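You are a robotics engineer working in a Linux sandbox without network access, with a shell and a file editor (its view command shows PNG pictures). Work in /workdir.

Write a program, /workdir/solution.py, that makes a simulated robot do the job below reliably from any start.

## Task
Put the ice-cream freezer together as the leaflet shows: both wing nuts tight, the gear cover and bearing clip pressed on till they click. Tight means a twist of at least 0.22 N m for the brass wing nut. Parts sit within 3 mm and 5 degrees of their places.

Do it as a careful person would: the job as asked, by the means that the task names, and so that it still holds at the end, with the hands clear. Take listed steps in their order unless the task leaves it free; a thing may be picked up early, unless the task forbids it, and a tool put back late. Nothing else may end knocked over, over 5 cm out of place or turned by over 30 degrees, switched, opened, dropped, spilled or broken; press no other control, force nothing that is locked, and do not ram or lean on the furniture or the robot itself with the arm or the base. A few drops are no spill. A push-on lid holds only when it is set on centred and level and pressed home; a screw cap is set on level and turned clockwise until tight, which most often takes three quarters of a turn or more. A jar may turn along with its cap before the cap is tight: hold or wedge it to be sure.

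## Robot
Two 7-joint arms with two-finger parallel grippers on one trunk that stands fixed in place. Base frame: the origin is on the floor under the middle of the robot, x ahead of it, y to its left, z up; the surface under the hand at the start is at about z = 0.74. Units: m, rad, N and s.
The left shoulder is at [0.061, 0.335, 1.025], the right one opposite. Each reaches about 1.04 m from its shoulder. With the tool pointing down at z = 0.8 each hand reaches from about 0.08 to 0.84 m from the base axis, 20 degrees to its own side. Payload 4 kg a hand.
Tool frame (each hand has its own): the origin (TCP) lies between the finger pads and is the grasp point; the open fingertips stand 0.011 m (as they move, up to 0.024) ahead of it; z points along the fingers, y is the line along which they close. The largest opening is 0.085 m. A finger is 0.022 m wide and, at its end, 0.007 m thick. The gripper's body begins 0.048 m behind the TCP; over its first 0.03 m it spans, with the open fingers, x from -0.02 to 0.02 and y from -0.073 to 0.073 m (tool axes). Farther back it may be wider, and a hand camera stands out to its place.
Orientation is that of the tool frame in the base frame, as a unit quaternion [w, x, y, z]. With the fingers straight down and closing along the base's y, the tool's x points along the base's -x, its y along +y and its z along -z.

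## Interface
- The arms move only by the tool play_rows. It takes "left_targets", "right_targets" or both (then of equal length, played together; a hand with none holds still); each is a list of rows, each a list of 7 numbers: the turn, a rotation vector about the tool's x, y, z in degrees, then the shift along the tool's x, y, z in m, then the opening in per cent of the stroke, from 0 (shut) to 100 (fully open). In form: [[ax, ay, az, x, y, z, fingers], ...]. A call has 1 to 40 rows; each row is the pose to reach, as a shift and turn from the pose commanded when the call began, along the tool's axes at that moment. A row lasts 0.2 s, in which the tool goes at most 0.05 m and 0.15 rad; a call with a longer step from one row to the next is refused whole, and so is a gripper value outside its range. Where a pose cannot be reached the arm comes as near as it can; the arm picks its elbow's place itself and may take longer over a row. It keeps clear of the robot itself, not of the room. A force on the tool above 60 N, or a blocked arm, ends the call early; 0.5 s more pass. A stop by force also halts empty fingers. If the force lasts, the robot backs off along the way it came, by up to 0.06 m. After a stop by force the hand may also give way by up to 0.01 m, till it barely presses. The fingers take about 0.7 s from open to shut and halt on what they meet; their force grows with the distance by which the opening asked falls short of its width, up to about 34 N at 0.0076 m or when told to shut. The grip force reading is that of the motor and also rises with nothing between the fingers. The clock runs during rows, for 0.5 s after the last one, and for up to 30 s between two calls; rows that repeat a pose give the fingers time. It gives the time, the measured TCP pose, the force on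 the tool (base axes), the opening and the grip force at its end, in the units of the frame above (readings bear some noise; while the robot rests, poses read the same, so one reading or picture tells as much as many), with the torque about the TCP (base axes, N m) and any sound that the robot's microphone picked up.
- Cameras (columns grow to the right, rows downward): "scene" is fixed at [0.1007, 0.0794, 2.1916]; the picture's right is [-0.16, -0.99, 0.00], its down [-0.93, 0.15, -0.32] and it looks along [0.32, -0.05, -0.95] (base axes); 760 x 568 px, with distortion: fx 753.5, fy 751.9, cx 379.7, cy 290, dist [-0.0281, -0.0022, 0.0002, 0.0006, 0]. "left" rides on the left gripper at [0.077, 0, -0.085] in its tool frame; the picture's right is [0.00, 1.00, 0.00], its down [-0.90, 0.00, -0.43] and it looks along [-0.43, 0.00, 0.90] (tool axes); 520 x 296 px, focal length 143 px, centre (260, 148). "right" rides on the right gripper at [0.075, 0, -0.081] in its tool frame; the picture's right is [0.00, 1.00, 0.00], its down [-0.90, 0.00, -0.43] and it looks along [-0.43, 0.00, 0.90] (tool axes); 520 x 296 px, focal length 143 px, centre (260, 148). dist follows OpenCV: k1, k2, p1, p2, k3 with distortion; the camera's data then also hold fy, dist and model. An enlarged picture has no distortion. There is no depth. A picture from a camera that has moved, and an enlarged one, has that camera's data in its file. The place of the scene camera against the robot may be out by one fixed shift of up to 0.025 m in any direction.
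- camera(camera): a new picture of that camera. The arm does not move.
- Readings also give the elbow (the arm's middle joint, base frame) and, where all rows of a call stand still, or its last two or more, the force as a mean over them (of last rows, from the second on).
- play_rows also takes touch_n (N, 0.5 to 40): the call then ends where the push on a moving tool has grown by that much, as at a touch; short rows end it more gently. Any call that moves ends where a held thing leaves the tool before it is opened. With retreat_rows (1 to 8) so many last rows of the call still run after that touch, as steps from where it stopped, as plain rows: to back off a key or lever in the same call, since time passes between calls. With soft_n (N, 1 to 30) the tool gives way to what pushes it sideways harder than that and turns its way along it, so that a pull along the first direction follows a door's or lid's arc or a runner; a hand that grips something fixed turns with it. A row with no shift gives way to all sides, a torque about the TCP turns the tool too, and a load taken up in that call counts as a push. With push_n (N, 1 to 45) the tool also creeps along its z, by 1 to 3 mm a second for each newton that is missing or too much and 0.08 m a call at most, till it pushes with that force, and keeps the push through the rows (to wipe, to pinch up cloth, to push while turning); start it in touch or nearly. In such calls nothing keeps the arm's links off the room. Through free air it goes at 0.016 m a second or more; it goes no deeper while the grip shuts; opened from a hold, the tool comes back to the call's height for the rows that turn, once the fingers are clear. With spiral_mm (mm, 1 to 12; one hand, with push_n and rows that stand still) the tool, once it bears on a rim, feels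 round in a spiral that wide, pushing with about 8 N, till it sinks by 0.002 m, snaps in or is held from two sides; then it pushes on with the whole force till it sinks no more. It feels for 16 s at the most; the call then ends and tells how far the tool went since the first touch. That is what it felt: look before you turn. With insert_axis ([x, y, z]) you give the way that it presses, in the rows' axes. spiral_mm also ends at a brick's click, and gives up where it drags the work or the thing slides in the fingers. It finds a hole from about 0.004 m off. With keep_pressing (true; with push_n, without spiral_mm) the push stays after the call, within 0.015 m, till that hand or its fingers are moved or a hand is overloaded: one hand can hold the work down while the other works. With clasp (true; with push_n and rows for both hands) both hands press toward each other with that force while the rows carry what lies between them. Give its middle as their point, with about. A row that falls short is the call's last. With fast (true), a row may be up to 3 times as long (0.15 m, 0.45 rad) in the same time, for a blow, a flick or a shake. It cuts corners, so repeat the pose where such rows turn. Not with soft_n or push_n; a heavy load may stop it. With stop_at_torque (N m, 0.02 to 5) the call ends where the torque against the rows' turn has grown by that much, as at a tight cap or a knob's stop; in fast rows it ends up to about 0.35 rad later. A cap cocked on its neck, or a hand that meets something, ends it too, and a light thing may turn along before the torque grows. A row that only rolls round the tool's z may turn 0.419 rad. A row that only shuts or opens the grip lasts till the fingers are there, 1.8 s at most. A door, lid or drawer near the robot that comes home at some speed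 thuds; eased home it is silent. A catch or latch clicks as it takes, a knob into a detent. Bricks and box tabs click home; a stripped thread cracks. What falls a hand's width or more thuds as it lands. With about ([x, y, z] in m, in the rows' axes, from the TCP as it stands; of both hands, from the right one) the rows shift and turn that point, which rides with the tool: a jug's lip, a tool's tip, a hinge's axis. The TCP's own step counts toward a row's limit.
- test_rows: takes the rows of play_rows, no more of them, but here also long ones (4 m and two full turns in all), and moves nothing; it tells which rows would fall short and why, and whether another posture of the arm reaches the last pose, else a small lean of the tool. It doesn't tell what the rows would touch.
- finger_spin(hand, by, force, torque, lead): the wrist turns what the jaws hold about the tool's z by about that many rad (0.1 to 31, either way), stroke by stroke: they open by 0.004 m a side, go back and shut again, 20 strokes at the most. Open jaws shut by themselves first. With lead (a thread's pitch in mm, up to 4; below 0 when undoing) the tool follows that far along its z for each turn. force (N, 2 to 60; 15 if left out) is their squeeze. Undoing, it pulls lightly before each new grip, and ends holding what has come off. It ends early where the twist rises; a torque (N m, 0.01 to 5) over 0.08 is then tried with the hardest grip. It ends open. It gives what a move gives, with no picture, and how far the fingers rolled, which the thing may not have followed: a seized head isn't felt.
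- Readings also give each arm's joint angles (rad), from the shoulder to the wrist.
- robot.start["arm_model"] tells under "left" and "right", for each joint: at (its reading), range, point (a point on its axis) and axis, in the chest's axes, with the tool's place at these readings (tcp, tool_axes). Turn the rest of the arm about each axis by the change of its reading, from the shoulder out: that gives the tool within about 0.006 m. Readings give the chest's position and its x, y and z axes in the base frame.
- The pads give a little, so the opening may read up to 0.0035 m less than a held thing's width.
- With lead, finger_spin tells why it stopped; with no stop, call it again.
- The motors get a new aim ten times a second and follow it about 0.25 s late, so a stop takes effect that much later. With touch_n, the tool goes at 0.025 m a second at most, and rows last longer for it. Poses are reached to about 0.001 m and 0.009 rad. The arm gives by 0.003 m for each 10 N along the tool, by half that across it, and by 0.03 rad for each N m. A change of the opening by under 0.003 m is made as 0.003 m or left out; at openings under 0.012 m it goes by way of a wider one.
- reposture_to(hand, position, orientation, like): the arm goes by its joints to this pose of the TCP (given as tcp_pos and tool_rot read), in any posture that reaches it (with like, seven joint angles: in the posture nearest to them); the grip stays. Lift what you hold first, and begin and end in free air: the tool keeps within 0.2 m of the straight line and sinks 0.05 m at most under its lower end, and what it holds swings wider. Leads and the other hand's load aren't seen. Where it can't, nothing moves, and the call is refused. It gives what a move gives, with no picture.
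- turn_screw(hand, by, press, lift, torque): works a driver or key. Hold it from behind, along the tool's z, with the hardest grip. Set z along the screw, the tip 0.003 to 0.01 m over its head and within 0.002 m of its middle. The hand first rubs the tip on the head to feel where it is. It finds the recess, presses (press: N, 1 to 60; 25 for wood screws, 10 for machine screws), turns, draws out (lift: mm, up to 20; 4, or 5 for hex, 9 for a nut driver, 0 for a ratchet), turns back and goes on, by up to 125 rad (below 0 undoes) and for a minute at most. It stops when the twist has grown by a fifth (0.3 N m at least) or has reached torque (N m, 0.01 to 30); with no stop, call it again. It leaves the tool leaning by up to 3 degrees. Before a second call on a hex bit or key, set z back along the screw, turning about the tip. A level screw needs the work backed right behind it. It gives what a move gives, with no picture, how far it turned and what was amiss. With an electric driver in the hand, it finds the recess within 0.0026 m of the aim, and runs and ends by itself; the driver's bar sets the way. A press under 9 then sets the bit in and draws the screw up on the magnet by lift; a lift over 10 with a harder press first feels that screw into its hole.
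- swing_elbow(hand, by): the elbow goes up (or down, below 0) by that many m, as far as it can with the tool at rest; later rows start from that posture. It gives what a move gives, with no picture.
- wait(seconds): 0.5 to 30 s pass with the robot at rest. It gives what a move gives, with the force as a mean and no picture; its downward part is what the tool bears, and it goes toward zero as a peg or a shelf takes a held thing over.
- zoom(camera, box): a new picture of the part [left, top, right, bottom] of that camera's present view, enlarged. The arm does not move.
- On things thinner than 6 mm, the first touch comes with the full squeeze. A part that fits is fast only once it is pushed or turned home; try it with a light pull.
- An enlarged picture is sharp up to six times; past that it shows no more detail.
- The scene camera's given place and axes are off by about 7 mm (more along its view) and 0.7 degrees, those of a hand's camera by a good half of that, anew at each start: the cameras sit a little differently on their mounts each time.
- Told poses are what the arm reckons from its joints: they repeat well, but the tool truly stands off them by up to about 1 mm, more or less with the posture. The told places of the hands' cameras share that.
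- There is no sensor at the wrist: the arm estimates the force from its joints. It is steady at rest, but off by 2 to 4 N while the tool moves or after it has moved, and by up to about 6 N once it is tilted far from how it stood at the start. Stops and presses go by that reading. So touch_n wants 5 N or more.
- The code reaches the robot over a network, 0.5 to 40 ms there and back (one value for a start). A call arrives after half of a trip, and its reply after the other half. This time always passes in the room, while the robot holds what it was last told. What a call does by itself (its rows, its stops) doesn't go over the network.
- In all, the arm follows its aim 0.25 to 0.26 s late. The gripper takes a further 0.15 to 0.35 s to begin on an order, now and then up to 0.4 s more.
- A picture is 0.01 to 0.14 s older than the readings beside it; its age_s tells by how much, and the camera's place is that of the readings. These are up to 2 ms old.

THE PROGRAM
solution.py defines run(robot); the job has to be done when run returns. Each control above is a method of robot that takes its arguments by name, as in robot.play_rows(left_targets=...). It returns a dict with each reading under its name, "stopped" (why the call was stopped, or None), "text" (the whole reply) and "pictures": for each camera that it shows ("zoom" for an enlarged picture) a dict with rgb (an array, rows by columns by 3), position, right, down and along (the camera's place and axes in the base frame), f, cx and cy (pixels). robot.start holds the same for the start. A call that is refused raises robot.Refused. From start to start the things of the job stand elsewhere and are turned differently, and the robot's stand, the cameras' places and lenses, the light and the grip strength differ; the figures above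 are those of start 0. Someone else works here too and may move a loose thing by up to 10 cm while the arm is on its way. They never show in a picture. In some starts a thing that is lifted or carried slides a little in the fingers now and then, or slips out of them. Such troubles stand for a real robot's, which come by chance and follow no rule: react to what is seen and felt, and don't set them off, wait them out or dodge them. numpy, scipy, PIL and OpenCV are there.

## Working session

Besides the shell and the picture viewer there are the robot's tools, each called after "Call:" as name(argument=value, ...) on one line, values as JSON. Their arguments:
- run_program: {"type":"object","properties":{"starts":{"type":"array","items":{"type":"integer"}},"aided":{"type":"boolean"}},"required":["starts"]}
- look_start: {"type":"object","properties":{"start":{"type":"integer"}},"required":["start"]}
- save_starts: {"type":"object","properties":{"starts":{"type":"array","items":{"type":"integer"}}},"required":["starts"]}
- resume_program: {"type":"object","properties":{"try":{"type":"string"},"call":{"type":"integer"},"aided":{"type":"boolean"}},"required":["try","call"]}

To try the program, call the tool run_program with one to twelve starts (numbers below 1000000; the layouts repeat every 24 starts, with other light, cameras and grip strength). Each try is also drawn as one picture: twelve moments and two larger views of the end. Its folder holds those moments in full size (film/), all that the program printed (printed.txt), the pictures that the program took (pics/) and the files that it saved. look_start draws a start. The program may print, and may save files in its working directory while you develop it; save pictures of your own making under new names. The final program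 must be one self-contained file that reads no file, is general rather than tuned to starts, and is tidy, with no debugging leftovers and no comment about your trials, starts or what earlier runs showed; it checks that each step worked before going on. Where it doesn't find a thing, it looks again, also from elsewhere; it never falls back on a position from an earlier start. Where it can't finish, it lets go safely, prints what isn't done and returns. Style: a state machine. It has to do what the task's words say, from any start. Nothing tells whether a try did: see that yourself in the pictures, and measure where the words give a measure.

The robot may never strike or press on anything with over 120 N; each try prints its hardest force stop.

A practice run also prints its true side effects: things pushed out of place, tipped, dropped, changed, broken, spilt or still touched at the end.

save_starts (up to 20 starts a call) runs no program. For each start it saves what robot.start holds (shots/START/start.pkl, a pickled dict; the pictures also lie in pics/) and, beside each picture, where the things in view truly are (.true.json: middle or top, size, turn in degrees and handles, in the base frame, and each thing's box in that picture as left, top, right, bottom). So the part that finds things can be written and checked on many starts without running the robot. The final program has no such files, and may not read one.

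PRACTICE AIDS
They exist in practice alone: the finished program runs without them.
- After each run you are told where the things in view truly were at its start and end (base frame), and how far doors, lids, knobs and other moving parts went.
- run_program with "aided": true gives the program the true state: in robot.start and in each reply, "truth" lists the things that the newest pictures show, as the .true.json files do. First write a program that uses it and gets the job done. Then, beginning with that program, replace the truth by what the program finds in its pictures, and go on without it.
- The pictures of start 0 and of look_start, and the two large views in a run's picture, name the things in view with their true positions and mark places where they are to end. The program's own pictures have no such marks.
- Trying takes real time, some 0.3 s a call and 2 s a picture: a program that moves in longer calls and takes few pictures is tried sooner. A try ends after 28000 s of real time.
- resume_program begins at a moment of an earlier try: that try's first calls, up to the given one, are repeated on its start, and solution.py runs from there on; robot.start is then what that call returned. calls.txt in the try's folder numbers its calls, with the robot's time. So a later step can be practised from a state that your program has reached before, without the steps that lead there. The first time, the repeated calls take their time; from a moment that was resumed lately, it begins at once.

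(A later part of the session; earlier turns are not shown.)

```bash
cd /workdir; cat src/a_geometry.py src/b_parts.py
```

```text
"""Assembles the hand-cranked ice-cream freezer, step by step as the leaflet shows.

Every part is a small model made of prisms and tubes. The models are fitted to the pictures of the hand cameras, and
they also serve to choose grasps that are within reach and clear of everything else.
Lengths are in mm and angles in degrees; a pose is a 4 x 4 matrix.
"""
from contextlib import suppress
from dataclasses import dataclass, field, replace
from functools import cached_property, lru_cache
from itertools import product

import cv2
import numpy as np
from numpy.linalg import inv, norm
from scipy.ndimage import distance_transform_edt
from scipy.spatial import ConvexHull
from scipy.spatial.transform import Rotation

TABLE = 740.0


class Trouble(Exception):
    """Something did not go as planned; the text says what."""


# ---------------------------------------------------------------------------------------------------------- geometry

def rigid(rotation, position):
    matrix = np.eye(4)
    matrix[:3, :3], matrix[:3, 3] = rotation, position
    return matrix


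def pose(x=0.0, y=0.0, z=0.0, yaw=0.0, pitch=0.0, roll=0.0):
    return rigid(Rotation.from_euler("ZYX", [yaw, pitch, roll], degrees=True).as_matrix(), (x, y, z))


def twist(change):
    """The pose made by a shift (first three numbers) and a rotation vector (last three)."""
    return rigid(Rotation.from_rotvec(change[3:], degrees=True).as_matrix(), change[:3])


def turn_of(matrix):
    return Rotation.from_matrix(matrix[:3, :3]).as_rotvec(degrees=True)


def shifted(matrix, x=0.0, y=0.0, z=0.0):
    return rigid(np.eye(3), (x, y, z)) @ matrix


def apply(matrix, points):
    return np.asarray(points, float) @ matrix[:3, :3].T + matrix[:3, 3]


def yaw_of(matrix):
    return np.degrees(np.arctan2(matrix[..., 1, 0], matrix[..., 0, 0]))


def upright(matrix):
    return pose(*matrix[:3, 3], yaw=yaw_of(matrix))


def angle_between(a, b):
    return np.degrees(np.arccos(np.clip((a * b).sum(-1) / (norm(a, axis=-1) * norm(b, axis=-1)), -1, 1)))


def wrap(angle, period=360.0):
    return (angle + period / 2) % period - period / 2


def unit(vectors):
    return vectors / (norm(vectors, axis=-1, keepdims=True) + 1e-12)


def along_lines(starts, ends, spacing=1.5, most=30):
    """Points spread along straight lines, with the direction of the line at each."""
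    points, tangents = [], []
    for a, b in zip(np.asarray(starts, float), np.asarray(ends, float)):
        count = int(np.clip(norm(b - a) / spacing, 1, most))
        points.append(a + np.outer((np.arange(count) + 1) / (count + 1), b - a))
        tangents.append(np.tile(unit(b - a), (count, 1)))
    return np.concatenate(points), np.concatenate(tangents)


def along_circle(radius, z):
    angles = np.linspace(0, 2 * np.pi, int(np.clip(4 * radius, 20, 120)), endpoint=False)
    cos, sin = np.cos(angles), np.sin(angles)
    return np.c_[radius * cos, radius * sin, np.full(len(cos), z)], np.c_[-sin, cos, 0 * cos]


def joined(pairs):
    return tuple(np.concatenate(column) for column in zip(*pairs))


def spread(low, high, spacing=5.0):
    return np.linspace(low, high, int(np.ceil(abs(high - low) / spacing)) + 1)


class Prism:
    """A convex outline drawn out from z0 to z1, in the frame `at` of its part."""

    def __init__(self, outline, z0, z1, colour=None, at=np.eye(4), drawn=True):
        outline = np.array(outline, float)
        hull = ConvexHull(outline)
        self.outline, self.z0, self.z1 = outline[hull.vertices], z0, z1
        self.colour, self.at, self.drawn = colour, at, drawn
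        self.normals = np.r_[np.c_[hull.equations[:, :2], np.zeros(len(hull.equations))], [[0, 0, 1], [0, 0, -1]]]
        self.offsets = np.r_[-hull.equations[:, 2], z1, -z0]
        self.corners = np.array([(x, y, z) for z in (z0, z1) for x, y in self.outline])

    @cached_property
    def frame_lines(self):
        low, high = np.split(self.corners, 2)
        return along_lines(np.r_[low, high, low], np.r_[np.roll(low, 1, 0), np.roll(high, 1, 0), high])

    def edges(self, eye):
        return self.frame_lines

    def skin(self):
        rim = np.r_[self.outline, along_lines(self.outline, np.roll(self.outline, 1, 0), 5.0, 99)[0]]
        low, high = self.outline.min(0), self.outline.max(0)
        face = np.array(list(product(spread(low[0], high[0]), spread(low[1], high[1]), (self.z0, self.z1))))
        return np.r_[[(x, y, z) for x, y in rim for z in spread(self.z0, self.z1)], face[self.gap(face) < 1e-6]]

    def gap(self, points):
        return (self.normals @ points.T - self.offsets[:, None]).max(0)

    def hides(self, points, eye, margin):
        room = self.offsets + margin - points @ self.normals.T
        rate = (eye - points) @ self.normals.T
        rate[np.abs(rate) < 1e-9] = 1e-9
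        enters = np.where(rate < 0, room / rate, 0).max(1)
        leaves = np.where(rate > 0, room / rate, 1).min(1)
        return np.maximum(enters, 0) < np.minimum(leaves, 1)


def box(x0, x1, y0, y1, z0, z1, colour=None, **options):
    return Prism(list(product((x0, x1), (y0, y1))), z0, z1, colour, **options)


class Tube:
    """A cylinder about the z axis of the frame `at`, hollow if it has a bore."""

    def __init__(self, radius, z0, z1, colour=None, bore=0.0, at=np.eye(4), drawn=True):
        self.radius, self.bore, self.z0, self.z1 = radius, bore, z0, z1
        self.colour, self.at, self.drawn = colour, at, drawn

    @cached_property
    def rims(self):
        return joined(along_circle(r, z) for r in (self.radius, self.bore) if r for z in (self.z0, self.z1))

    def edges(self, eye):
        half = np.arccos(min(1.0, self.radius / max(np.hypot(eye[0], eye[1]), 1e-6)))
        angles = np.arctan2(eye[1], eye[0]) + np.array([half, -half])
        feet = np.c_[self.radius * np.cos(angles), self.radius * np.sin(angles), [self.z0] * 2]
        return joined([self.rims, along_lines(feet, feet + (0, 0, self.z1 - self.z0))])

    def skin(self):
        rings = set(product({self.radius, self.bore or self.radius}, spread(self.z0, self.z1)))
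        rings |= set(product(spread(self.bore, self.radius), (self.z0, self.z1)))
        return np.array([(r * np.cos(a), r * np.sin(a), z) for r, z in rings
                         for a in np.linspace(0, 2 * np.pi, int(1.3 * r) + 4, endpoint=False)])

    def gap(self, points):
        r = np.hypot(points[:, 0], points[:, 1])
        inner = self.bore - r if self.bore else -r - self.radius
        return np.max([r - self.radius, inner, self.z0 - points[:, 2], points[:, 2] - self.z1], axis=0)

    def hides(self, points, eye, margin):
        ray = eye - points
        rise = np.where(np.abs(ray[:, 2]) < 1e-9, 1e-9, ray[:, 2])
        ends = (np.array([[self.z0 - margin], [self.z1 + margin]]) - points[:, 2]) / rise
        first, last = np.clip(np.sort(ends, axis=0), 0, 1)
        nearest = np.clip(-(points[:, :2] * ray[:, :2]).sum(1) / ((ray[:, :2] ** 2).sum(1) + 1e-12), first, last)
        least, *outer = (norm(points[:, :2] + ray[:, :2] * t[:, None], axis=1) for t in (nearest, first, last))
        return (last > first) & (least < self.radius + margin) & (np.maximum(*outer) > self.bore - margin)


def circle(radius, z, x=0.0, y=0.0):
    points, tangents = along_circle(radius, z)
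    return points + (x, y, 0), tangents


def square(half, z, x=0.0):
    corners = np.array([(x + half, half, z), (x - half, half, z), (x - half, -half, z), (x + half, -half, z)])
    return along_lines(corners, np.roll(corners, 1, 0), 1.0)


class Shape:
    """Solids, and marks: further edges that show in a picture."""

    def __init__(self, solids, marks=()):
        self.solids, self.marks = solids, list(marks)
        self.into = [inv(solid.at) for solid in solids]

    @cached_property
    def points(self):
        return np.concatenate([apply(solid.at, solid.skin()) for solid in self.solids])

    @cached_property
    def middle(self):
        return (self.points.min(0) + self.points.max(0)) / 2

    @cached_property
    def size(self):
        return norm(self.points - self.middle, axis=1).max()

    def resting(self, where):
        """The pose, raised or lowered so that the shape just touches the level z = 0."""
        return shifted(where, z=-apply(where, self.points)[:, 2].min())

    def edges(self, eye):
        """The edges that the shape itself does not hide from an eye."""
        pairs = list(self.marks)
        for solid, into in zip(self.solids, self.into):
            if solid.drawn:
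                points, tangents = solid.edges(apply(into, eye))
                pairs.append((apply(solid.at, points), tangents @ solid.at[:3, :3].T))
        points, tangents = joined(pairs)
        seen = ~self.hides(points, eye, -0.15)
        return points[seen], tangents[seen]

    def hides(self, points, eye, margin):
        hidden = np.zeros(len(points), bool)
        for solid, into in zip(self.solids, self.into):
            hidden |= solid.hides(apply(into, points), apply(into, eye), margin)
        return hidden

    def gap(self, points):
        """About the distance of each point from the shape; below zero inside it."""
        return np.min([solid.gap(apply(into, points)) for solid, into in zip(self.solids, self.into)], axis=0)


# ------------------------------------------------------------------------------------------------------------- parts

STUD = 99.1             # the studs' distance from the tub's axis
BEARING = 97.0          # the outer bearing's distance from the frame's axis
NUT_ON, NUT_HOME = 167.0, 159.3     # a nut's height where it meets the thread, and where it bears on the frame
PITCH = 1.25
FREE_TURN = 2150.0      # how far a nut runs down its thread before it begins to bear
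HALF_TURN = pose(yaw=180)
ALONG_X = pose(pitch=90)
UPRIGHT_XZ = pose(roll=90)


def both_sides(make):
    return [item for at in (np.eye(4), HALF_TURN) for item in make(at)]


def ends_shape(half_width, x0, x1, z):
    """The studs, and the outline of something flat about each of them."""
    corners = np.array([(x0, half_width, z), (x1, half_width, z), (x1, -half_width, z), (x0, -half_width, z)])
    return Shape(both_sides(lambda at: [Tube(3.9, 125, 175, "steel", at=at @ pose(STUD))]),
                 both_sides(lambda at: [along_lines(apply(at, corners[:3]), apply(at, corners[1:]))]))


def tub_shape():
    solids = [Tube(87.8, 0, 125, "wood", 78.1, drawn=False), Tube(80, 0, 12, "wood", drawn=False)]
    solids += both_sides(lambda at: [box(87, 115.6, -16.7, 16.7, 100, 125, "steel", at=at, drawn=False)])
    return Shape(solids + EARS.solids, [circle(87.8, 125), circle(78.1, 125), circle(53, 22)] + EARS.marks)


def dasher_shape():
    solids = [box(-41, 41, -5, 5, 0, 4.5, "steel"), box(-5, 5, -41, 41, 0, 4.5, "steel"), Tube(6, 4.5, 134, "steel"),
              box(-4, 4, -4, 4, 134, 158.3, "steel"), box(-27, 27, -5.6, 5.6, 85.5, 91.5, "steel")]
    solids += both_sides(lambda at: [box(18, 24, -3, 3, 91.5, 106.8, "steel", at=at)] + [
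        box(-1.2, 1.2, 0, 35, -7.5, 7.5, "steel", at=at @ pose(z=z, pitch=25)) for z in (28, 60)])
    return Shape(solids, [square(2.5, 160), square(1.8, 108, 21), square(1.8, 108, -21)])


def frame_shape():
    solids = [box(-114, 114, -14.8, 14.8, 0, 8.3, "blue"), Tube(33, 0, 40, "blue", 30), Tube(33, 0, 8, "blue", drawn=False),
              box(-8, 8, 31, 88, 0, 8.4, "blue")]
    solids += both_sides(lambda at: [box(31, 71.6, -5.8, 5.8, 8.3, 18, "blue", at=at)])
    for y0, y1 in ((38, 48), (88, 106)):
        solids += [box(-11.8, 11.8, y0, y1, 0, 23.6, "blue"), box(5.3, 11.8, y0, y1, 23.6, 36, "blue"),
                   box(-11.8, -5.3, y0, y1, 23.6, 36, "blue")]
    return Shape(solids, [circle(4.55, 8.3, STUD), circle(4.55, 8.3, -STUD), circle(7, 8)])


def nut_shape():
    wing = [(10.2, 0.9), (21, 12.8), (20.4, 21.4), (14.5, 21.4), (6, 11.3)]
    wings = both_sides(lambda at: [Prism(wing, -1.75, 1.75, "brass", at @ UPRIGHT_XZ)])
    return Shape([Tube(10, 0, 10.2, "brass")] + wings, [circle(8, 12.1), circle(4.4, 12.1)])


def crank_shape():
    return Shape([Tube(8, -17.2, 17.2, "steel", at=ALONG_X), Tube(5, -38, 51.4, "steel", at=ALONG_X),
                  Tube(10, -46, -38, "brass", at=ALONG_X), box(51.4, 56.4, -61, 7, -6.3, 6.3, "steel"),
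                  Tube(10.5, 58, 108, "red", at=pose(y=-54.2) @ ALONG_X)])


@dataclass(eq=False)
class Grip:
    """A way to hold a part: the fingertips' middle and the hand's headings, in the part's frame."""
    tips: tuple
    headings: tuple
    width: float
    play: float = 16.0          # how much wider the fingers stand before they close
    lean: float = 30.0
    cost: float = 0.0
    toe: float = 0.0            # how far a leaning hand may move aside, to bring its lower corner to the part


@dataclass(eq=False)
class Fall:
    """A way in which a dropped part can come to lie. Its grips are in the level frame, whose x runs along the part."""
    rest: np.ndarray
    grips: list
    righting: tuple = ()        # the turns about the level y that bring it to its feet, or nearer; if none, it changes hands


@dataclass(eq=False)
class Kind:
    name: str
    shape: Shape
    count: int = 1
    symmetry: int = 1           # how often the part looks the same in a full turn; 0 if it is round
    grips: list = field(default_factory=list)
    rest: np.ndarray = field(default_factory=lambda: np.eye(4))     # how it lies on the table at the start
    falls: list = field(default_factory=list)

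    @property
    def lies(self):
        """The ways in which it can lie on the table; None stands for the way in which it lies at the start."""
        return self.falls if self is SCRAPER else [None, *self.falls]


ALL_ROUND = tuple(range(0, 360, 15))
ACROSS_Y, ACROSS_X = (0, 180), (90, 270)


def wall_grips(radius, z, width, play):
    return [Grip(tuple(apply(pose(yaw=a), (radius, 0, z))), (a + 90, a - 90), width, play) for a in ALL_ROUND]


# What shows how the tub is turned: at first, with the spacers on, and with the frame on.
EARS = ends_shape(16.7, 90, 115.6, 125)
POSTS = Shape(EARS.solids, [circle(16, 151, STUD), circle(16, 151, -STUD)])
BRIDGE = ends_shape(14.8, 50, 114, 159.3)

TUB = Kind("tub", tub_shape(), symmetry=2,
           grips=wall_grips(83, 92, 11, 20) + [Grip((x, 0, 117), ACROSS_Y, 33.4, 9, 10, 2) for x in (103, -103)])
CAN = Kind("cream cylinder", Shape([Tube(46, 0, 125, "steel", 43), Tube(46, 0, 3, "steel", drawn=False)]), symmetry=0,
           grips=wall_grips(44, 99, 4, 17))
DASHER = Kind("dasher", dasher_shape(), symmetry=2, grips=[Grip((0, 0, 112), ALL_ROUND, 12)])
STAND = Kind("drying stand", Shape([box(-50, 50, -35, 35, 0, 10, "wood"), box(-8, 8, -8, 8, 10, 86, "wood"),
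                                    box(-36, 36, -5.6, 5.6, 86, 92, "wood")]
                                   + both_sides(lambda at: [box(28, 34, -3, 3, 92, 107, "wood", at=at)])), symmetry=2)
SCRAPER = Kind("scraper", Shape([Tube(7.5, -18, 0, "steel"), box(7, 19.4, -2.9, 2.9, -91.5, 0, "steel")],
                                [square(3.3, 0)]), count=2,
               grips=[Grip(tuple(apply(pose(yaw=a), (1 if abs(a) < 10 else -4, 0, -13))), (a, a + 180), 14, 9, cost=abs(a) / 10)
                      for a in (0, -5, 5, -12, 12, -25, 25)])
LID = Kind("lid", Shape([Tube(48, 6, 10, "steel"), Tube(13.9, 10, 20, "steel", 6.7), Tube(42, 0, 6, "steel", drawn=False)]),
           symmetry=0, grips=[Grip((0, 0, 11.5), ALL_ROUND, 27, lean=30, toe=5)])
SPACER = Kind("spacer", Shape([Tube(16, 0, 26, "black", 5.8)]), count=2, symmetry=0,
              grips=[Grip((0, 0, 6), ALL_ROUND, 31)])
FRAME = Kind("gear frame", frame_shape(),
             grips=[Grip((0, 0, 20), (a + 90, a - 90), 65, cost=abs(a) / 10) for a in range(-45, 46, 15)])
NUT = Kind("wing nut", nut_shape(), count=2, symmetry=2,
           grips=[Grip((0, 0, 5), ACROSS_X, 42, 14, 40),
                  Grip((0, 0, 2), tuple(a + b for a in ACROSS_Y for b in (-20, 0, 20)), 19.5, 12, 40, 2, toe=6)])
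GEAR = Kind("crown gear", Shape([Tube(26, 0, 5.7, "brass"), Tube(8.9, 5.7, 22, "brass")], [square(4.6, 22)]), symmetry=4,
            grips=[Grip((0, 0, 10.5), ALL_ROUND, 17, 9, lean=35, toe=5)])
CRANK = Kind("crank", crank_shape(), grips=[Grip((0, 0, -6), ACROSS_Y, 16)], rest=pose(z=9.8, pitch=2, roll=-5.8))
COVER = Kind("gear cover", Shape([Tube(36.5, 0, 8.5, "blue"), Tube(33.5, 8.5, 10.5, "blue"), Tube(8.9, 16, 27.2, "brass"),
                                  Tube(20, 10.5, 14.5, "blue", drawn=False)], [circle(7, 29.3)]),
             symmetry=0, grips=[Grip((0, 0, 16.5), ALL_ROUND, 17.5, lean=35, toe=5)])
CLIP = Kind("bearing clip", Shape([box(-15.8, 15.8, -8.85, 8.85, 12.6, 19.7, "black")] + both_sides(
    lambda at: [box(12.5, 15.8, -8.85, 8.85, 0, 12.6, "black", at=at)])), symmetry=2,
            grips=[Grip((0, 0, 6), ACROSS_X, 32, 14, 45, toe=3), Grip((0, 0, 6), ACROSS_Y, 17.7, 14, 45, 2)])

ON_STAND = [at @ pose(31, z=110.4, pitch=4) for at in (np.eye(4), HALF_TURN)]


def tipped(kind, pitch, spin, pinch, width, righting, tips=1.5, toe=0.0):
    """A part turned about its axis and tipped over. It is taken beside the point of its axis at the height `pinch`."""
    rest = kind.shape.resting(pose(pitch=pitch) @ pose(z=-pinch, yaw=spin))
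    return Fall(rest, [Grip((0, 0, tips), ACROSS_Y, width, 14, 45, toe=toe)], righting)


DASHER.falls = [tipped(DASHER, 96, spin, 124, 12, (-80,), 5) for spin in (45, -45)]
SCRAPER.falls = [Fall(pose(z=z, pitch=pitch) @ pose(yaw=spin) @ pose(-x, z=66),
                      [Grip((along, 0, 1.5), ACROSS_Y, width, 14, cost=abs(along) / 10) for along in (0, 12, -12)])
                 for z, pitch, spin, x, width in ((4.3, -90, 104, 13.2, 13), (4.3, -90, -104, 13.2, 13),
                                                  (5, -78.8, 0, 7, 5.8), (0, -90, 180, 19.4, 5.8))]
SPACER.falls = [tipped(SPACER, 90, 0, 13, 31, (-70, 70), 4)]
NUT.falls = [tipped(NUT, pitch, 90, 16, 42, righting, toe=7) for pitch, righting in ((90, (-70,)), (121, (-85,)), (180, (-60, 60)))]
CLIP.falls = [tipped(CLIP, 90, 90, 11, 32, (-70,)), tipped(CLIP, 90, 0, 16, 17.7, (-70,), 6), tipped(CLIP, 180, 90, 11, 32, (-70, 70))]


@dataclass(eq=False)
class Step:
    """One step of the leaflet. Places and spots are in the frame of the part that takes the new one."""
    kind: Kind
    base: Kind
    places: list                # each place is a list of poses that are all right
    entries: tuple              # the heights above its place at which the part begins to fit into something
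    spots: tuple = ()           # where to look at the base; if empty, at the entry of the place
    window: float = 60.0
    rests: tuple = (np.eye(4),)     # how the part may settle once it is let go, from its place
    clicks: bool = False        # whether it has to be pressed home from there
    asides: dict = field(default_factory=dict)      # how far the part keeps aside at an entry, along its own x


def turned(place, yaws):
    return [place @ pose(yaw=a) for a in yaws]


def on_studs(z, yaws):
    return [turned(pose(x, z=z), yaws) for x in (STUD, -STUD)]


STEPS = [
    Step(CAN, TUB, [turned(pose(z=12), ALL_ROUND)], (12,), [(0, 0, 23)], 190),
    Step(DASHER, CAN, [turned(pose(z=4), ACROSS_Y)], (122,), [(0, 0, 125)], 120),
    Step(SCRAPER, DASHER, [[at @ pose(21.4, z=109.7)] for at in (np.eye(4), HALF_TURN)], (105, 75, 17), [(0, 0, 108)], 80,
         asides={105: -4, 75: 2.5}),        # the blade keeps in from the cylinder's rim, and out from the crossbar
    Step(LID, CAN, [turned(pose(z=119), ALL_ROUND)], (35, 6), [(0, 0, 125)], 120),
    Step(SPACER, TUB, on_studs(125, ALL_ROUND), (50, 33)),
    Step(FRAME, TUB, [[pose(z=151)]], (24, 7), [(STUD, 0, 175), (-STUD, 0, 175)], rests=(np.eye(4), pose(z=2.7, roll=-10))),
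    Step(NUT, TUB, on_studs(NUT_ON, ALL_ROUND), (8,)),
    Step(GEAR, DASHER, [turned(pose(z=143), range(0, 360, 90))], (17,), [(0, 0, 160)], 45),
    Step(CRANK, FRAME, [[pose(0, 67, 29, yaw=90)]], (10,), [(0, 60, 36)], 130, rests=(pose(roll=90),)),
    Step(COVER, FRAME, [turned(pose(z=37), ALL_ROUND)], (3,), [(0, 0, 40)], 100, clicks=True),
    Step(CLIP, FRAME, [turned(pose(0, BEARING, 25.3), ACROSS_Y)], (11,), [(0, BEARING, 36)], 60, clicks=True),
]


class Thing:
    """A part in the room. It rides on its anchor, which is another thing, an arm or nothing."""

    def __init__(self, kind, where, anchor=None, fall=None):
        self.kind, self.shape, self.anchor, self.local = kind, kind.shape, anchor, None
        self.fall, self.done, self.screwed = fall, False, 0.0
        self.pose = where

    @property
    def rest(self):
        """How it lies in its level frame."""
        return np.eye(4) if isinstance(self.anchor, Thing) else (self.fall or self.kind).rest

    @property
    def symmetry(self):
        return 1 if self.fall else self.kind.symmetry

    @property
    def pose(self):
        return self.local if self.anchor is None else self.anchor.pose @ self.local

    @pose.setter
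    def pose(self, where):
        self.local = where if self.anchor is None else inv(self.anchor.pose) @ where

    def ride_on(self, anchor):
        where = self.pose
        self.anchor = anchor
        self.pose = where

    @property
    def middle(self):
        return apply(self.pose, self.shape.middle)

    @property
    def points(self):
        return apply(self.pose, self.shape.points)


# -------------------------------------------------------------------------------------------------------------- hand

STROKE = 85.0
DOWN = pose(roll=180)           # the tool points down, with its camera on the +x side
CAMERA = np.array([77.0, 0.0, -85.0])


def advance(width):
    """How far the fingers have moved ahead on closing to this width."""
    return np.sqrt(57.15 ** 2 - (width / 2 - 6.28) ** 2) - 44.2


@lru_cache(maxsize=None)
def hand_shape(width, closing_to=None, with_wrist=False):
    half, tip = width / 2, 11 + advance(width)
    end = tip if closing_to is None else 11 + advance(closing_to)
    inner = [(half + 1, tip - 38), (half + 13, tip - 38), (38, -66), (38, -105), (7, -105), (7, -48)]
    outer = [(half + 13, tip - 41), (half + 33, tip - 49), (63 + width / 8, -66 - width / 4), (56, -78 - width / 5), (30, -80)]
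    across = pose(yaw=90, roll=90)
    solids = both_sides(lambda at: [box(-11.3, 11.3, half, half + 7, tip - 38, end, at=at),
                                    box(-7.5, 7.5, half + 7, half + 13, tip - 38, end - 7, at=at),
                                    Prism(inner, -19.5, 19.5, at=at @ across), Prism(outer, -13.5, 13.5, at=at @ across)])
    solids.append(box(-19.5, 19.5, -7, 7, -105, -48))
    if with_wrist:
        solids += [Tube(40, -150, -103), Tube(48, -330, -150), box(-55, 0, -18, 18, -121, -84),
                   box(35, 100, -18, 18, -125, -76), box(0, 80, -50, 50, -200, -124)]
    return Shape(solids)


def finger_edges(width):
    """The edges of the finger pads as the hand's own camera sees them, in the tool frame."""
    half, ahead, starts, ends = width / 2, advance(width), [], []
    for side in (1, -1):
        corners = [(12.6, side * (half + y), ahead + z) for y, z in ((0.74, -28.2), (0.74, 5.1), (5.8, 5.1), (5.8, -28.2))]
        starts += corners + [(-10.5, side * half, ahead - 24), (-7, side * half, ahead + 10.2)]
        ends += corners[1:] + corners[:1] + [(-10.5, side * half, ahead + 7), (7, side * half, ahead + 10.2)]
    return along_lines(starts, ends, 1.0)
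```

```bash
cd /workdir; cat src/c_vision.py src/d_arm.py
```

```text
# ------------------------------------------------------------------------------------------------------------ vision

FLAT = (4, 4, 0, 0, 0, 6)       # how far a fit may go in x, y, z and about them: a part that stands on something
ROUND = (4, 4, 0, 0, 0, 0)      # the same for a round part
COARSE, FINE = (4, 3, 2, 1.4, 1, 0.7, 0.5, 0.35), (1.5, 1, 0.7, 0.5, 0.35, 0.25)


class View:
    """A picture from a hand camera, with the pose and the opening of the hand at that moment."""

    def __init__(self, picture, arm, tool):
        self.rgb, self.focal = picture["rgb"], picture["f"]
        self.centre = np.array([picture["cx"], picture["cy"]]) - 0.5
        self.arm, self.tool, self.width = arm, tool, arm.width

    @cached_property
    def soft(self):
        return cv2.GaussianBlur(16 * np.sqrt(self.rgb.astype(np.float32) + 4), (0, 0), 0.7)

    @property
    def camera(self):
        return self.tool @ self.arm.mount

    def pixels(self, in_camera):
        return in_camera[..., :2] / np.maximum(in_camera[..., 2:], 1.0) * self.focal + self.centre

    def project(self, points):
        return self.pixels(apply(inv(self.camera), points))

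    def shows(self, points, others=()):
        """Which of the points lie in the picture and are hidden neither by the hand nor by the other things."""
        pixels, eye = self.project(points), self.camera[:3, 3]
        seen = (pixels > 3).all(1) & (pixels < np.array(self.rgb.shape[1::-1]) - 4).all(1)
        if not seen.any():
            return seen
        middle = points[seen].mean(0)
        reach, ray = norm(points[seen] - middle, axis=1).max(), unit(eye - middle)
        screens = [(hand_shape(round(self.width)), self.tool, 1.0)]
        screens += [(thing.shape, thing.pose, -0.15) for thing in others
                    if norm(np.cross(thing.middle - middle, ray)) < reach + thing.shape.size]
        for shape, where, margin in screens:
            into = inv(where)
            seen[seen] = ~shape.hides(apply(into, points[seen]), apply(into, eye), margin)
        return seen

    def steps_across(self, pixels, normals, length):
        """The changes of colour met on short lines through the pixels: how far along, and how marked they are."""
        offsets = np.arange(-length, length + 0.01, 0.5)
        profile = 0
        for aside in (-1.5, 0, 1.5):
            grid = (pixels + aside * normals[:, ::-1] * (-1, 1))[:, None] + normals[:, None] * offsets[:, None]
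            profile = profile + cv2.remap(self.soft, grid.astype(np.float32), None, cv2.INTER_CUBIC,
                                          borderMode=cv2.BORDER_REPLICATE) / 3
        slope = norm(profile[:, 2:] - profile[:, :-2], axis=2)
        before, here, after = slope[:, :-2], slope[:, 1:-1], slope[:, 2:]
        where = offsets[2:-2] + 0.25 * (before - after) / np.minimum(before - 2 * here + after, -1e-6)
        weight = np.where((here > before) & (here >= after) & (here > 3), (here / (here + 15)) ** 2, 0)
        best = np.argsort(-weight, axis=1)[:, :6]
        return np.take_along_axis(where, best, 1), np.take_along_axis(weight, best, 1)


def edge_terms(view, where, points, tangents, blur):
    """Compares model edges with a picture, in units of the blur (mm) that is allowed for.

    Gives the steps of colour near each point, their weights, and how the point moves across its edge when the model
    (first six columns) or the camera (last six) is shifted and turned.
    """
    into = inv(view.camera) @ where
    seen = apply(into, points)
    pixels = view.pixels(seen)
    normals = unit(view.pixels(seen + 0.1 * tangents @ into[:3, :3].T) - pixels)[:, ::-1] * (-1, 1)
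    scale = max(0.6, blur * view.focal / np.median(seen[:, 2]))
    offsets, weights = view.steps_across(pixels, normals, max(3.0, 3 * scale))
    pull = np.c_[normals, -(normals * seen[:, :2]).sum(1) / seen[:, 2]] * view.focal / seen[:, 2:]
    local = pull @ into[:3, :3]
    motion = np.c_[local, np.radians(np.cross(points, local)), -pull, -np.radians(np.cross(seen, pull))]
    return offsets / scale, weights, motion / scale


def thing_terms(thing, views, others, blur, inside=np.eye(4)):
    """The edge terms of a thing, for changes in a frame in which the thing has the pose `inside`."""
    terms, frame = [], thing.pose @ inv(inside)
    for view in views:
        points, tangents = thing.shape.edges(apply(inv(thing.pose), view.camera[:3, 3]))
        seen = view.shows(apply(thing.pose, points), [other for other in others if other is not thing])
        if seen.any():
            terms.append(edge_terms(view, frame, apply(inside, points[seen]), tangents[seen] @ inside[:3, :3].T, blur))
    return terms


def solve(terms, freedom, gone):
    """The change that best lays the model edges on the steps of colour, and the share of the edges that find one."""
    offsets, weights, motion = joined(terms)
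    free = np.flatnonzero(freedom)
    motion, stiffness = motion[:, free], 1 / np.asarray(freedom, float)[free] ** 2
    change = np.zeros(len(freedom))
    for _ in range(8):
        claim = weights * np.exp(-0.5 * (offsets - (motion @ change[free])[:, None]) ** 2)
        total = claim.sum(1)
        aim, trust = (claim * offsets).sum(1) / (total + 1e-12), total / (total + 0.1)
        change[free] = np.linalg.solve((motion.T * trust) @ motion + np.diag(stiffness),
                                       motion.T @ (trust * aim) - stiffness * gone[free])
    return change, trust.mean()


def fit(thing, views, others, freedom=FLAT, blurs=FINE, about=None):
    """Moves a thing to where the pictures show it. Gives the share of its edges that were found.

    The freedom is counted in the frame `about`, or else in the level frame on which the thing rests.
    """
    gone, share, inside = np.zeros(6), 0.0, thing.rest if about is None else inv(about) @ thing.pose
    for blur in blurs:
        terms = thing_terms(thing, views, others, blur, inside)
        if sum(len(term[0]) for term in terms) < 15:
            return 0.0
        change, share = solve(terms, freedom, gone)
        thing.pose = thing.pose @ inv(inside) @ twist(change) @ inside
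        gone += change
    return share


def best_fit(thing, guesses, views, others, freedom=FLAT, blurs=COARSE, about=None):
    """Fits a thing from each of the poses, with a wide and a narrow catch, and keeps the best. Gives its share."""
    results = []
    for guess, first in product(guesses, {0, max(len(blurs) - 5, 0)}):
        thing.pose = guess
        results.append((fit(thing, views, others, freedom, blurs[first:], about), thing.pose))
    share, thing.pose = max(results, key=lambda result: result[0])
    return share


def fit_mount(arm, finger_views, blurs, thing=None, views=()):
    """Finds how a camera sits on its hand, from the fingers and from a thing seen with the wrist turned."""
    freedom, gone, share = np.r_[np.multiply(FLAT, thing is not None), 8, 8, 8, 0.7, 0.7, 0.7], np.zeros(12), 0.0
    for blur in blurs:
        terms = thing_terms(thing, views, (), blur) if views else []
        for view in finger_views:
            points, tangents = finger_edges(view.width)
            pixels = view.project(apply(view.tool, points))
            seen = (pixels > 3).all(1) & (pixels < np.array(view.rgb.shape[1::-1]) - 4).all(1)
            offsets, weights, motion = edge_terms(view, view.tool, points[seen], tangents[seen], blur)
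            terms.append((offsets, weights, motion * np.repeat((0, 1), 6)))
        change, share = solve(terms, freedom, gone)
        arm.mount = arm.mount @ twist(change[6:])
        if thing is not None:
            thing.pose = thing.pose @ twist(change[:6])
        gone += change
    return share


# -------------------------------------------------------------------------------------------------------------- arms

UPPER_ARM, FOREARM, WRIST_TO_TCP = 420.8, 314.3, 309.5
REACH = 722.0                   # from the shoulder to the wrist, with a little in hand
WRIST_TURN, WRIST_BEND = 150.0, 112.0
ROW_SHIFT, ROW_TURN, MOST_ROWS = 42.0, 7.0, 40
GIVE = 0.6                      # mm for each newton with which the tool presses down
PICTURE, FOCAL = np.array([520, 296]), 143.0
EASY_POSTURE = [-0.33, 0.15, 0.0, 1.55, 0.0, 1.4, 0.33]     # elbow up, every joint far from its stops


def picture_axes(picture):
    return Rotation.from_matrix(np.c_[picture["right"], picture["down"], picture["along"]]).as_matrix()


class Arm:
    def __init__(self, robot, side):
        self.robot, self.side = robot, side
        self.sign = 1 if side == "left" else -1
        self.shoulder = np.array([60.0, 335.0 * self.sign, 1025.0])
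        self.parking = pose(400, 450 * self.sign, 1080) @ DOWN
        self.load, self.grip, self.cramped, self.heard = None, None, False, ""
        self.read(robot.start)
        self.opening = STROKE
        self.told_mount = self.pose[:3, :3].T @ picture_axes(robot.start["pictures"][side])
        self.mount = rigid(self.told_mount, CAMERA)

    def read(self, reply):
        w, x, y, z = reply[self.side + "_tool_rot"]
        self.pose = rigid(Rotation.from_quat([x, y, z, w]).as_matrix(), 1000 * np.array(reply[self.side + "_tcp_pos"]))
        self.aim = self.pose        # what the arm is told to reach; it lies below the pose while the tool presses
        self.width = 1000 * reply[self.side + "_grip_width"]
        self.force, self.torque = np.array(reply[self.side + "_ft_force"]), reply[self.side + "_ft_torque"][2]
        self.wrist_turn = -self.sign * np.degrees(reply[self.side + "_joint angles"][6])
        self.stopped = reply["stopped"]
        self.heard += str(reply.get("heard") or "")
        if self.load is not None and not self.holds:
            raise Trouble(f"the {self.load.kind.name} has slipped out of the fingers")

    @property
    def holds(self):
        return self.load is not None and self.width > max(self.grip.width - 5, 1.5)

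    # reach

    def to_wrist(self, poses):
        return poses[..., :3, 3] - WRIST_TO_TCP * poses[..., :3, 2] - self.shoulder

    def bearing(self, poses):
        wrist = self.to_wrist(poses)
        return np.degrees(np.arctan2(wrist[..., 1], wrist[..., 0]))

    def stretch(self, poses):
        return norm(self.to_wrist(poses), axis=-1)

    def bend(self, poses):
        """The angle between the forearm and the tool, with the elbow up."""
        wrist, length, bearing = self.to_wrist(poses), self.stretch(poses), np.radians(self.bearing(poses))
        cosine = (FOREARM ** 2 + length ** 2 - UPPER_ARM ** 2) / (2 * FOREARM * length)
        rise = np.arcsin(wrist[..., 2] / length) - np.arccos(np.clip(cosine, -1, 1))
        forearm = np.stack([np.cos(rise) * np.cos(bearing), np.cos(rise) * np.sin(bearing), np.sin(rise)], axis=-1)
        return angle_between(forearm, poses[..., :3, 2])

    def strain(self, poses):
        """How awkward the poses are for this arm; infinite where it cannot take them."""
        length, bend, turn = self.stretch(poses), self.bend(poses), np.abs(wrap(yaw_of(poses) - self.bearing(poses)))
        possible = (length <= REACH) & (length > 340) & (bend < WRIST_BEND) & (bend > 25) & (turn < WRIST_TURN)
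        return np.where(possible, (np.maximum(length - 690, 0) / 20) ** 2 + (turn / 120) ** 4, np.inf)

    def within_reach(self, target):
        """The pose, leaned toward the shoulder as far as it takes to reach it."""
        axis = unit(np.cross(target[:3, 3] - self.shoulder, (0, 0, 1)))
        for lean in np.arange(0, 50, 0.5):
            leaned = rigid(Rotation.from_rotvec(lean * axis, degrees=True).as_matrix() @ target[:3, :3], target[:3, 3])
            if self.stretch(leaned) <= REACH + 3 and self.bend(leaned) <= WRIST_BEND + 1:
                break
        return leaned

    # motion

    def coordinates(self, target):
        """Position, heading, pitch and roll, with the heading counted so that the wrist never passes its stop."""
        heading, pitch, roll = Rotation.from_matrix((target @ DOWN)[:3, :3]).as_euler("ZYX", degrees=True)
        middle = self.bearing(target) + (self.wrist_turn if target is self.pose else 0)
        return np.r_[target[:3, 3], middle + wrap(heading - middle), pitch, roll]

    def line(self, start, goal, step):
        """Poses on a straight line that starts and ends gently."""
        a, b = self.coordinates(start), self.coordinates(goal)
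        count = int(1.5 * max(norm((b - a)[:3]) / step, norm((b - a)[3:]) / ROW_TURN)) + 1
        shares = np.arange(1, count + 1) / count
        return [self.within_reach(pose(*(a + (b - a) * s * s * (3 - 2 * s))) @ DOWN) for s in shares]

    def play(self, poses, **options):
        """Plays the poses as rows, with further rows wherever a step would be too long."""
        path, last = [], self.aim
        for target in poses:
            step = inv(last) @ target
            change = np.r_[step[:3, 3], turn_of(step)]
            count = int(max(norm(change[:3]) / (ROW_SHIFT + 1), norm(change[3:]) / (ROW_TURN + 0.3))) + 1
            path += [last @ twist(change * (i + 1) / count) for i in range(count)]
            last = target
        while path:
            now, path, rows = path[:MOST_ROWS], path[MOST_ROWS:], []
            for target in now:
                step = inv(self.aim) @ target
                rows.append([*map(float, turn_of(step)), *map(float, step[:3, 3] / 1000), 100 * self.opening / STROKE])
            self.read(self.robot.play_rows(**{self.side + "_targets": rows}, **options))
            if self.stopped or self.misses(now[-1]):
                return

    def misses(self, target):
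        miss = inv(target) @ self.pose
        return norm(miss[:3, 3]) > 5 or norm(turn_of(miss)) > 1.2

    def move(self, *goals, step=ROW_SHIFT, opening=None):
        """Goes through free air, and checks that it has arrived."""
        if opening is not None:
            self.opening = float(np.clip(opening, 0, STROKE))
        path = []
        for start, goal in zip((self.pose,) + goals, goals):
            path += self.line(start, goal, step)
        self.play(path + path[-1:])
        if not self.stopped and self.misses(path[-1]) and norm((self.pose - path[-1])[:3, 3]) < 25 and norm(self.force) < 9:
            self.play(path[-1:] * 2)
        if self.stopped:
            raise Trouble(f"the {self.side} arm was stopped: {self.stopped}")
        if self.misses(path[-1]):
            self.cramped = True
            raise Trouble(f"the {self.side} arm could not reach its goal")

    def glide(self, goal, step, **options):
        """Goes straight and at an even, low speed."""
        change = inv(self.aim) @ goal
        change = np.r_[change[:3, 3], turn_of(change)]
        count = int(max(norm(change[:3]), norm(change[3:])) / step) + 1
        self.play([self.aim @ twist(change * (i + 1) / count) for i in range(count)], **options)
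        if not self.stopped and self.pose[2, 3] - goal[2, 3] > 2.5:
            self.aim = goal

    def set_fingers(self, opening):
        self.opening = float(np.clip(opening, 0, STROKE))
        self.play([self.pose] * 2)

    def release(self):
        opening, self.load, self.grip = self.grip.width + self.grip.play, None, None
        self.set_fingers(max(opening, self.width))

    def bear_down(self, force, depth):
        """Presses straight down, harder step by step and giving way sideways, until something snaps or sinks that deep."""
        start = self.pose[2, 3]
        for _ in range(20):
            if self.force[2] >= force or "snap" in self.heard or start - self.pose[2, 3] > depth:
                return
            aim = shifted(self.aim, *np.clip(0.2 * self.force[:2], -1.5, 1.5), -3)
            self.play([aim] * 2)
            if self.stopped:
                return
            self.aim = aim

    def feel_round(self):
        """Feels for the hole under the held part, in a spiral."""
        self.play([self.aim] * 3, push_n=10, spiral_mm=4, insert_axis=list(map(float, -self.pose[2, :3])))
        if not self.stopped and self.force[2] > 5:
            self.aim = shifted(self.pose, z=-GIVE * self.force[2])

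    def roll(self, angle, per_row, advance_by=0.0, **options):
        """Turns the tool about its own axis; with the tool pointing down, clockwise."""
        count = int(abs(angle) / per_row - 1e-6) + 1
        rows = [[0, 0, float(angle * share), 0, 0, float(advance_by * share / 1000), 100 * self.opening / STROKE]
                for share in np.arange(1, count + 1) / count]
        self.read(self.robot.play_rows(**{self.side + "_targets": rows}, **options))

    def unwind(self, target):
        """Goes to the pose by its joints, into the easy posture."""
        x, y, z, w = Rotation.from_matrix(target[:3, :3]).as_quat()
        self.cramped = False
        self.read(self.robot.reposture_to(hand=self.side, position=list(map(float, target[:3, 3] / 1000)),
                                          orientation=list(map(float, (w, x, y, z))), like=EASY_POSTURE))

    # camera

    def look(self, point=None, size=None):
        """A picture; if a point is given, enlarged so that it spans `size` there."""
        if point is None:
            return self.view_of(self.robot.camera(camera=self.side)["pictures"][self.side])
        x, y, depth = apply(inv(self.pose @ self.mount), point)
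        depth = max(depth, 30.0)
        half = PICTURE / PICTURE[1] * np.clip(FOCAL * size / 2 / depth, 25, PICTURE[1] / 2)
        middle = np.clip(PICTURE / 2 + FOCAL * np.array([x, y]) / depth, half, PICTURE - half)
        corners = [int(round(value)) for value in (*(middle - half), *(middle + half))]
        return self.view_of(self.robot.zoom(camera=self.side, box=corners)["pictures"]["zoom"])

    def view_of(self, picture):
        return View(picture, self, rigid(picture_axes(picture) @ self.told_mount.T, self.pose[:3, 3]))

    def over(self, point, turned_like, z):
        """The pose at height z, turned like the given one, that has the camera straight above the point."""
        target = rigid(turned_like[:3, :3], (*point[:2], z))
        for _ in range(3):
            camera = (self.within_reach(target) @ self.mount)[:3, 3]
            target = shifted(target, *(point[:2] - camera[:2]))
        return target

    def viewpoint(self, points, turned_like, z):
        """A pose at height z with a free view of the points: as nearly over the first, and so turned, as can be."""
        changes = np.array(list(product(range(-120, 121, 15), range(-120, 121, 15), range(-180, 180, 30))))
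        tools = np.tile(pose(z=z), (len(changes), 1, 1))
        tools[:, :3, :3] = Rotation.from_rotvec(changes * (0, 0, 1), degrees=True).as_matrix() @ turned_like[:3, :3]
        tools[:, :2, 3] = points[0, :2] + changes[:, :2] - tools[:, :2, :3] @ self.mount[:3, 3]
        costs = norm(changes[:, :2], axis=1) / 40 + np.abs(changes[:, 2]) / 15 + self.strain(tools)
        least, best = np.inf, None
        for index in np.argsort(costs):
            if costs[index] >= least:
                break
            hidden = self.hides(tools[index], points)
            if (cost := costs[index] + 10 * hidden.mean() + 4 * hidden[0]) < least:
                least, best = cost, tools[index]
        if best is None:
            raise Trouble(f"the {self.side} camera cannot get over its work")
        return best

    def hides(self, tool, points):
        """Which of the points the camera would not see, past the hand and its load, with the tool at that pose."""
        points, eye = apply(inv(tool), points), self.mount[:3, 3]
        seen = apply(inv(self.mount), points)
        hidden = (FOCAL * np.abs(seen[:, :2]) > 0.45 * PICTURE * seen[:, 2:]).any(1)
        hidden |= hand_shape(round(self.width)).hides(points, eye, 2.0)
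        if self.load is not None:
            into = inv(self.load.local)
            hidden |= self.load.shape.hides(apply(into, points), apply(into, eye), 3.0)
        return hidden
```

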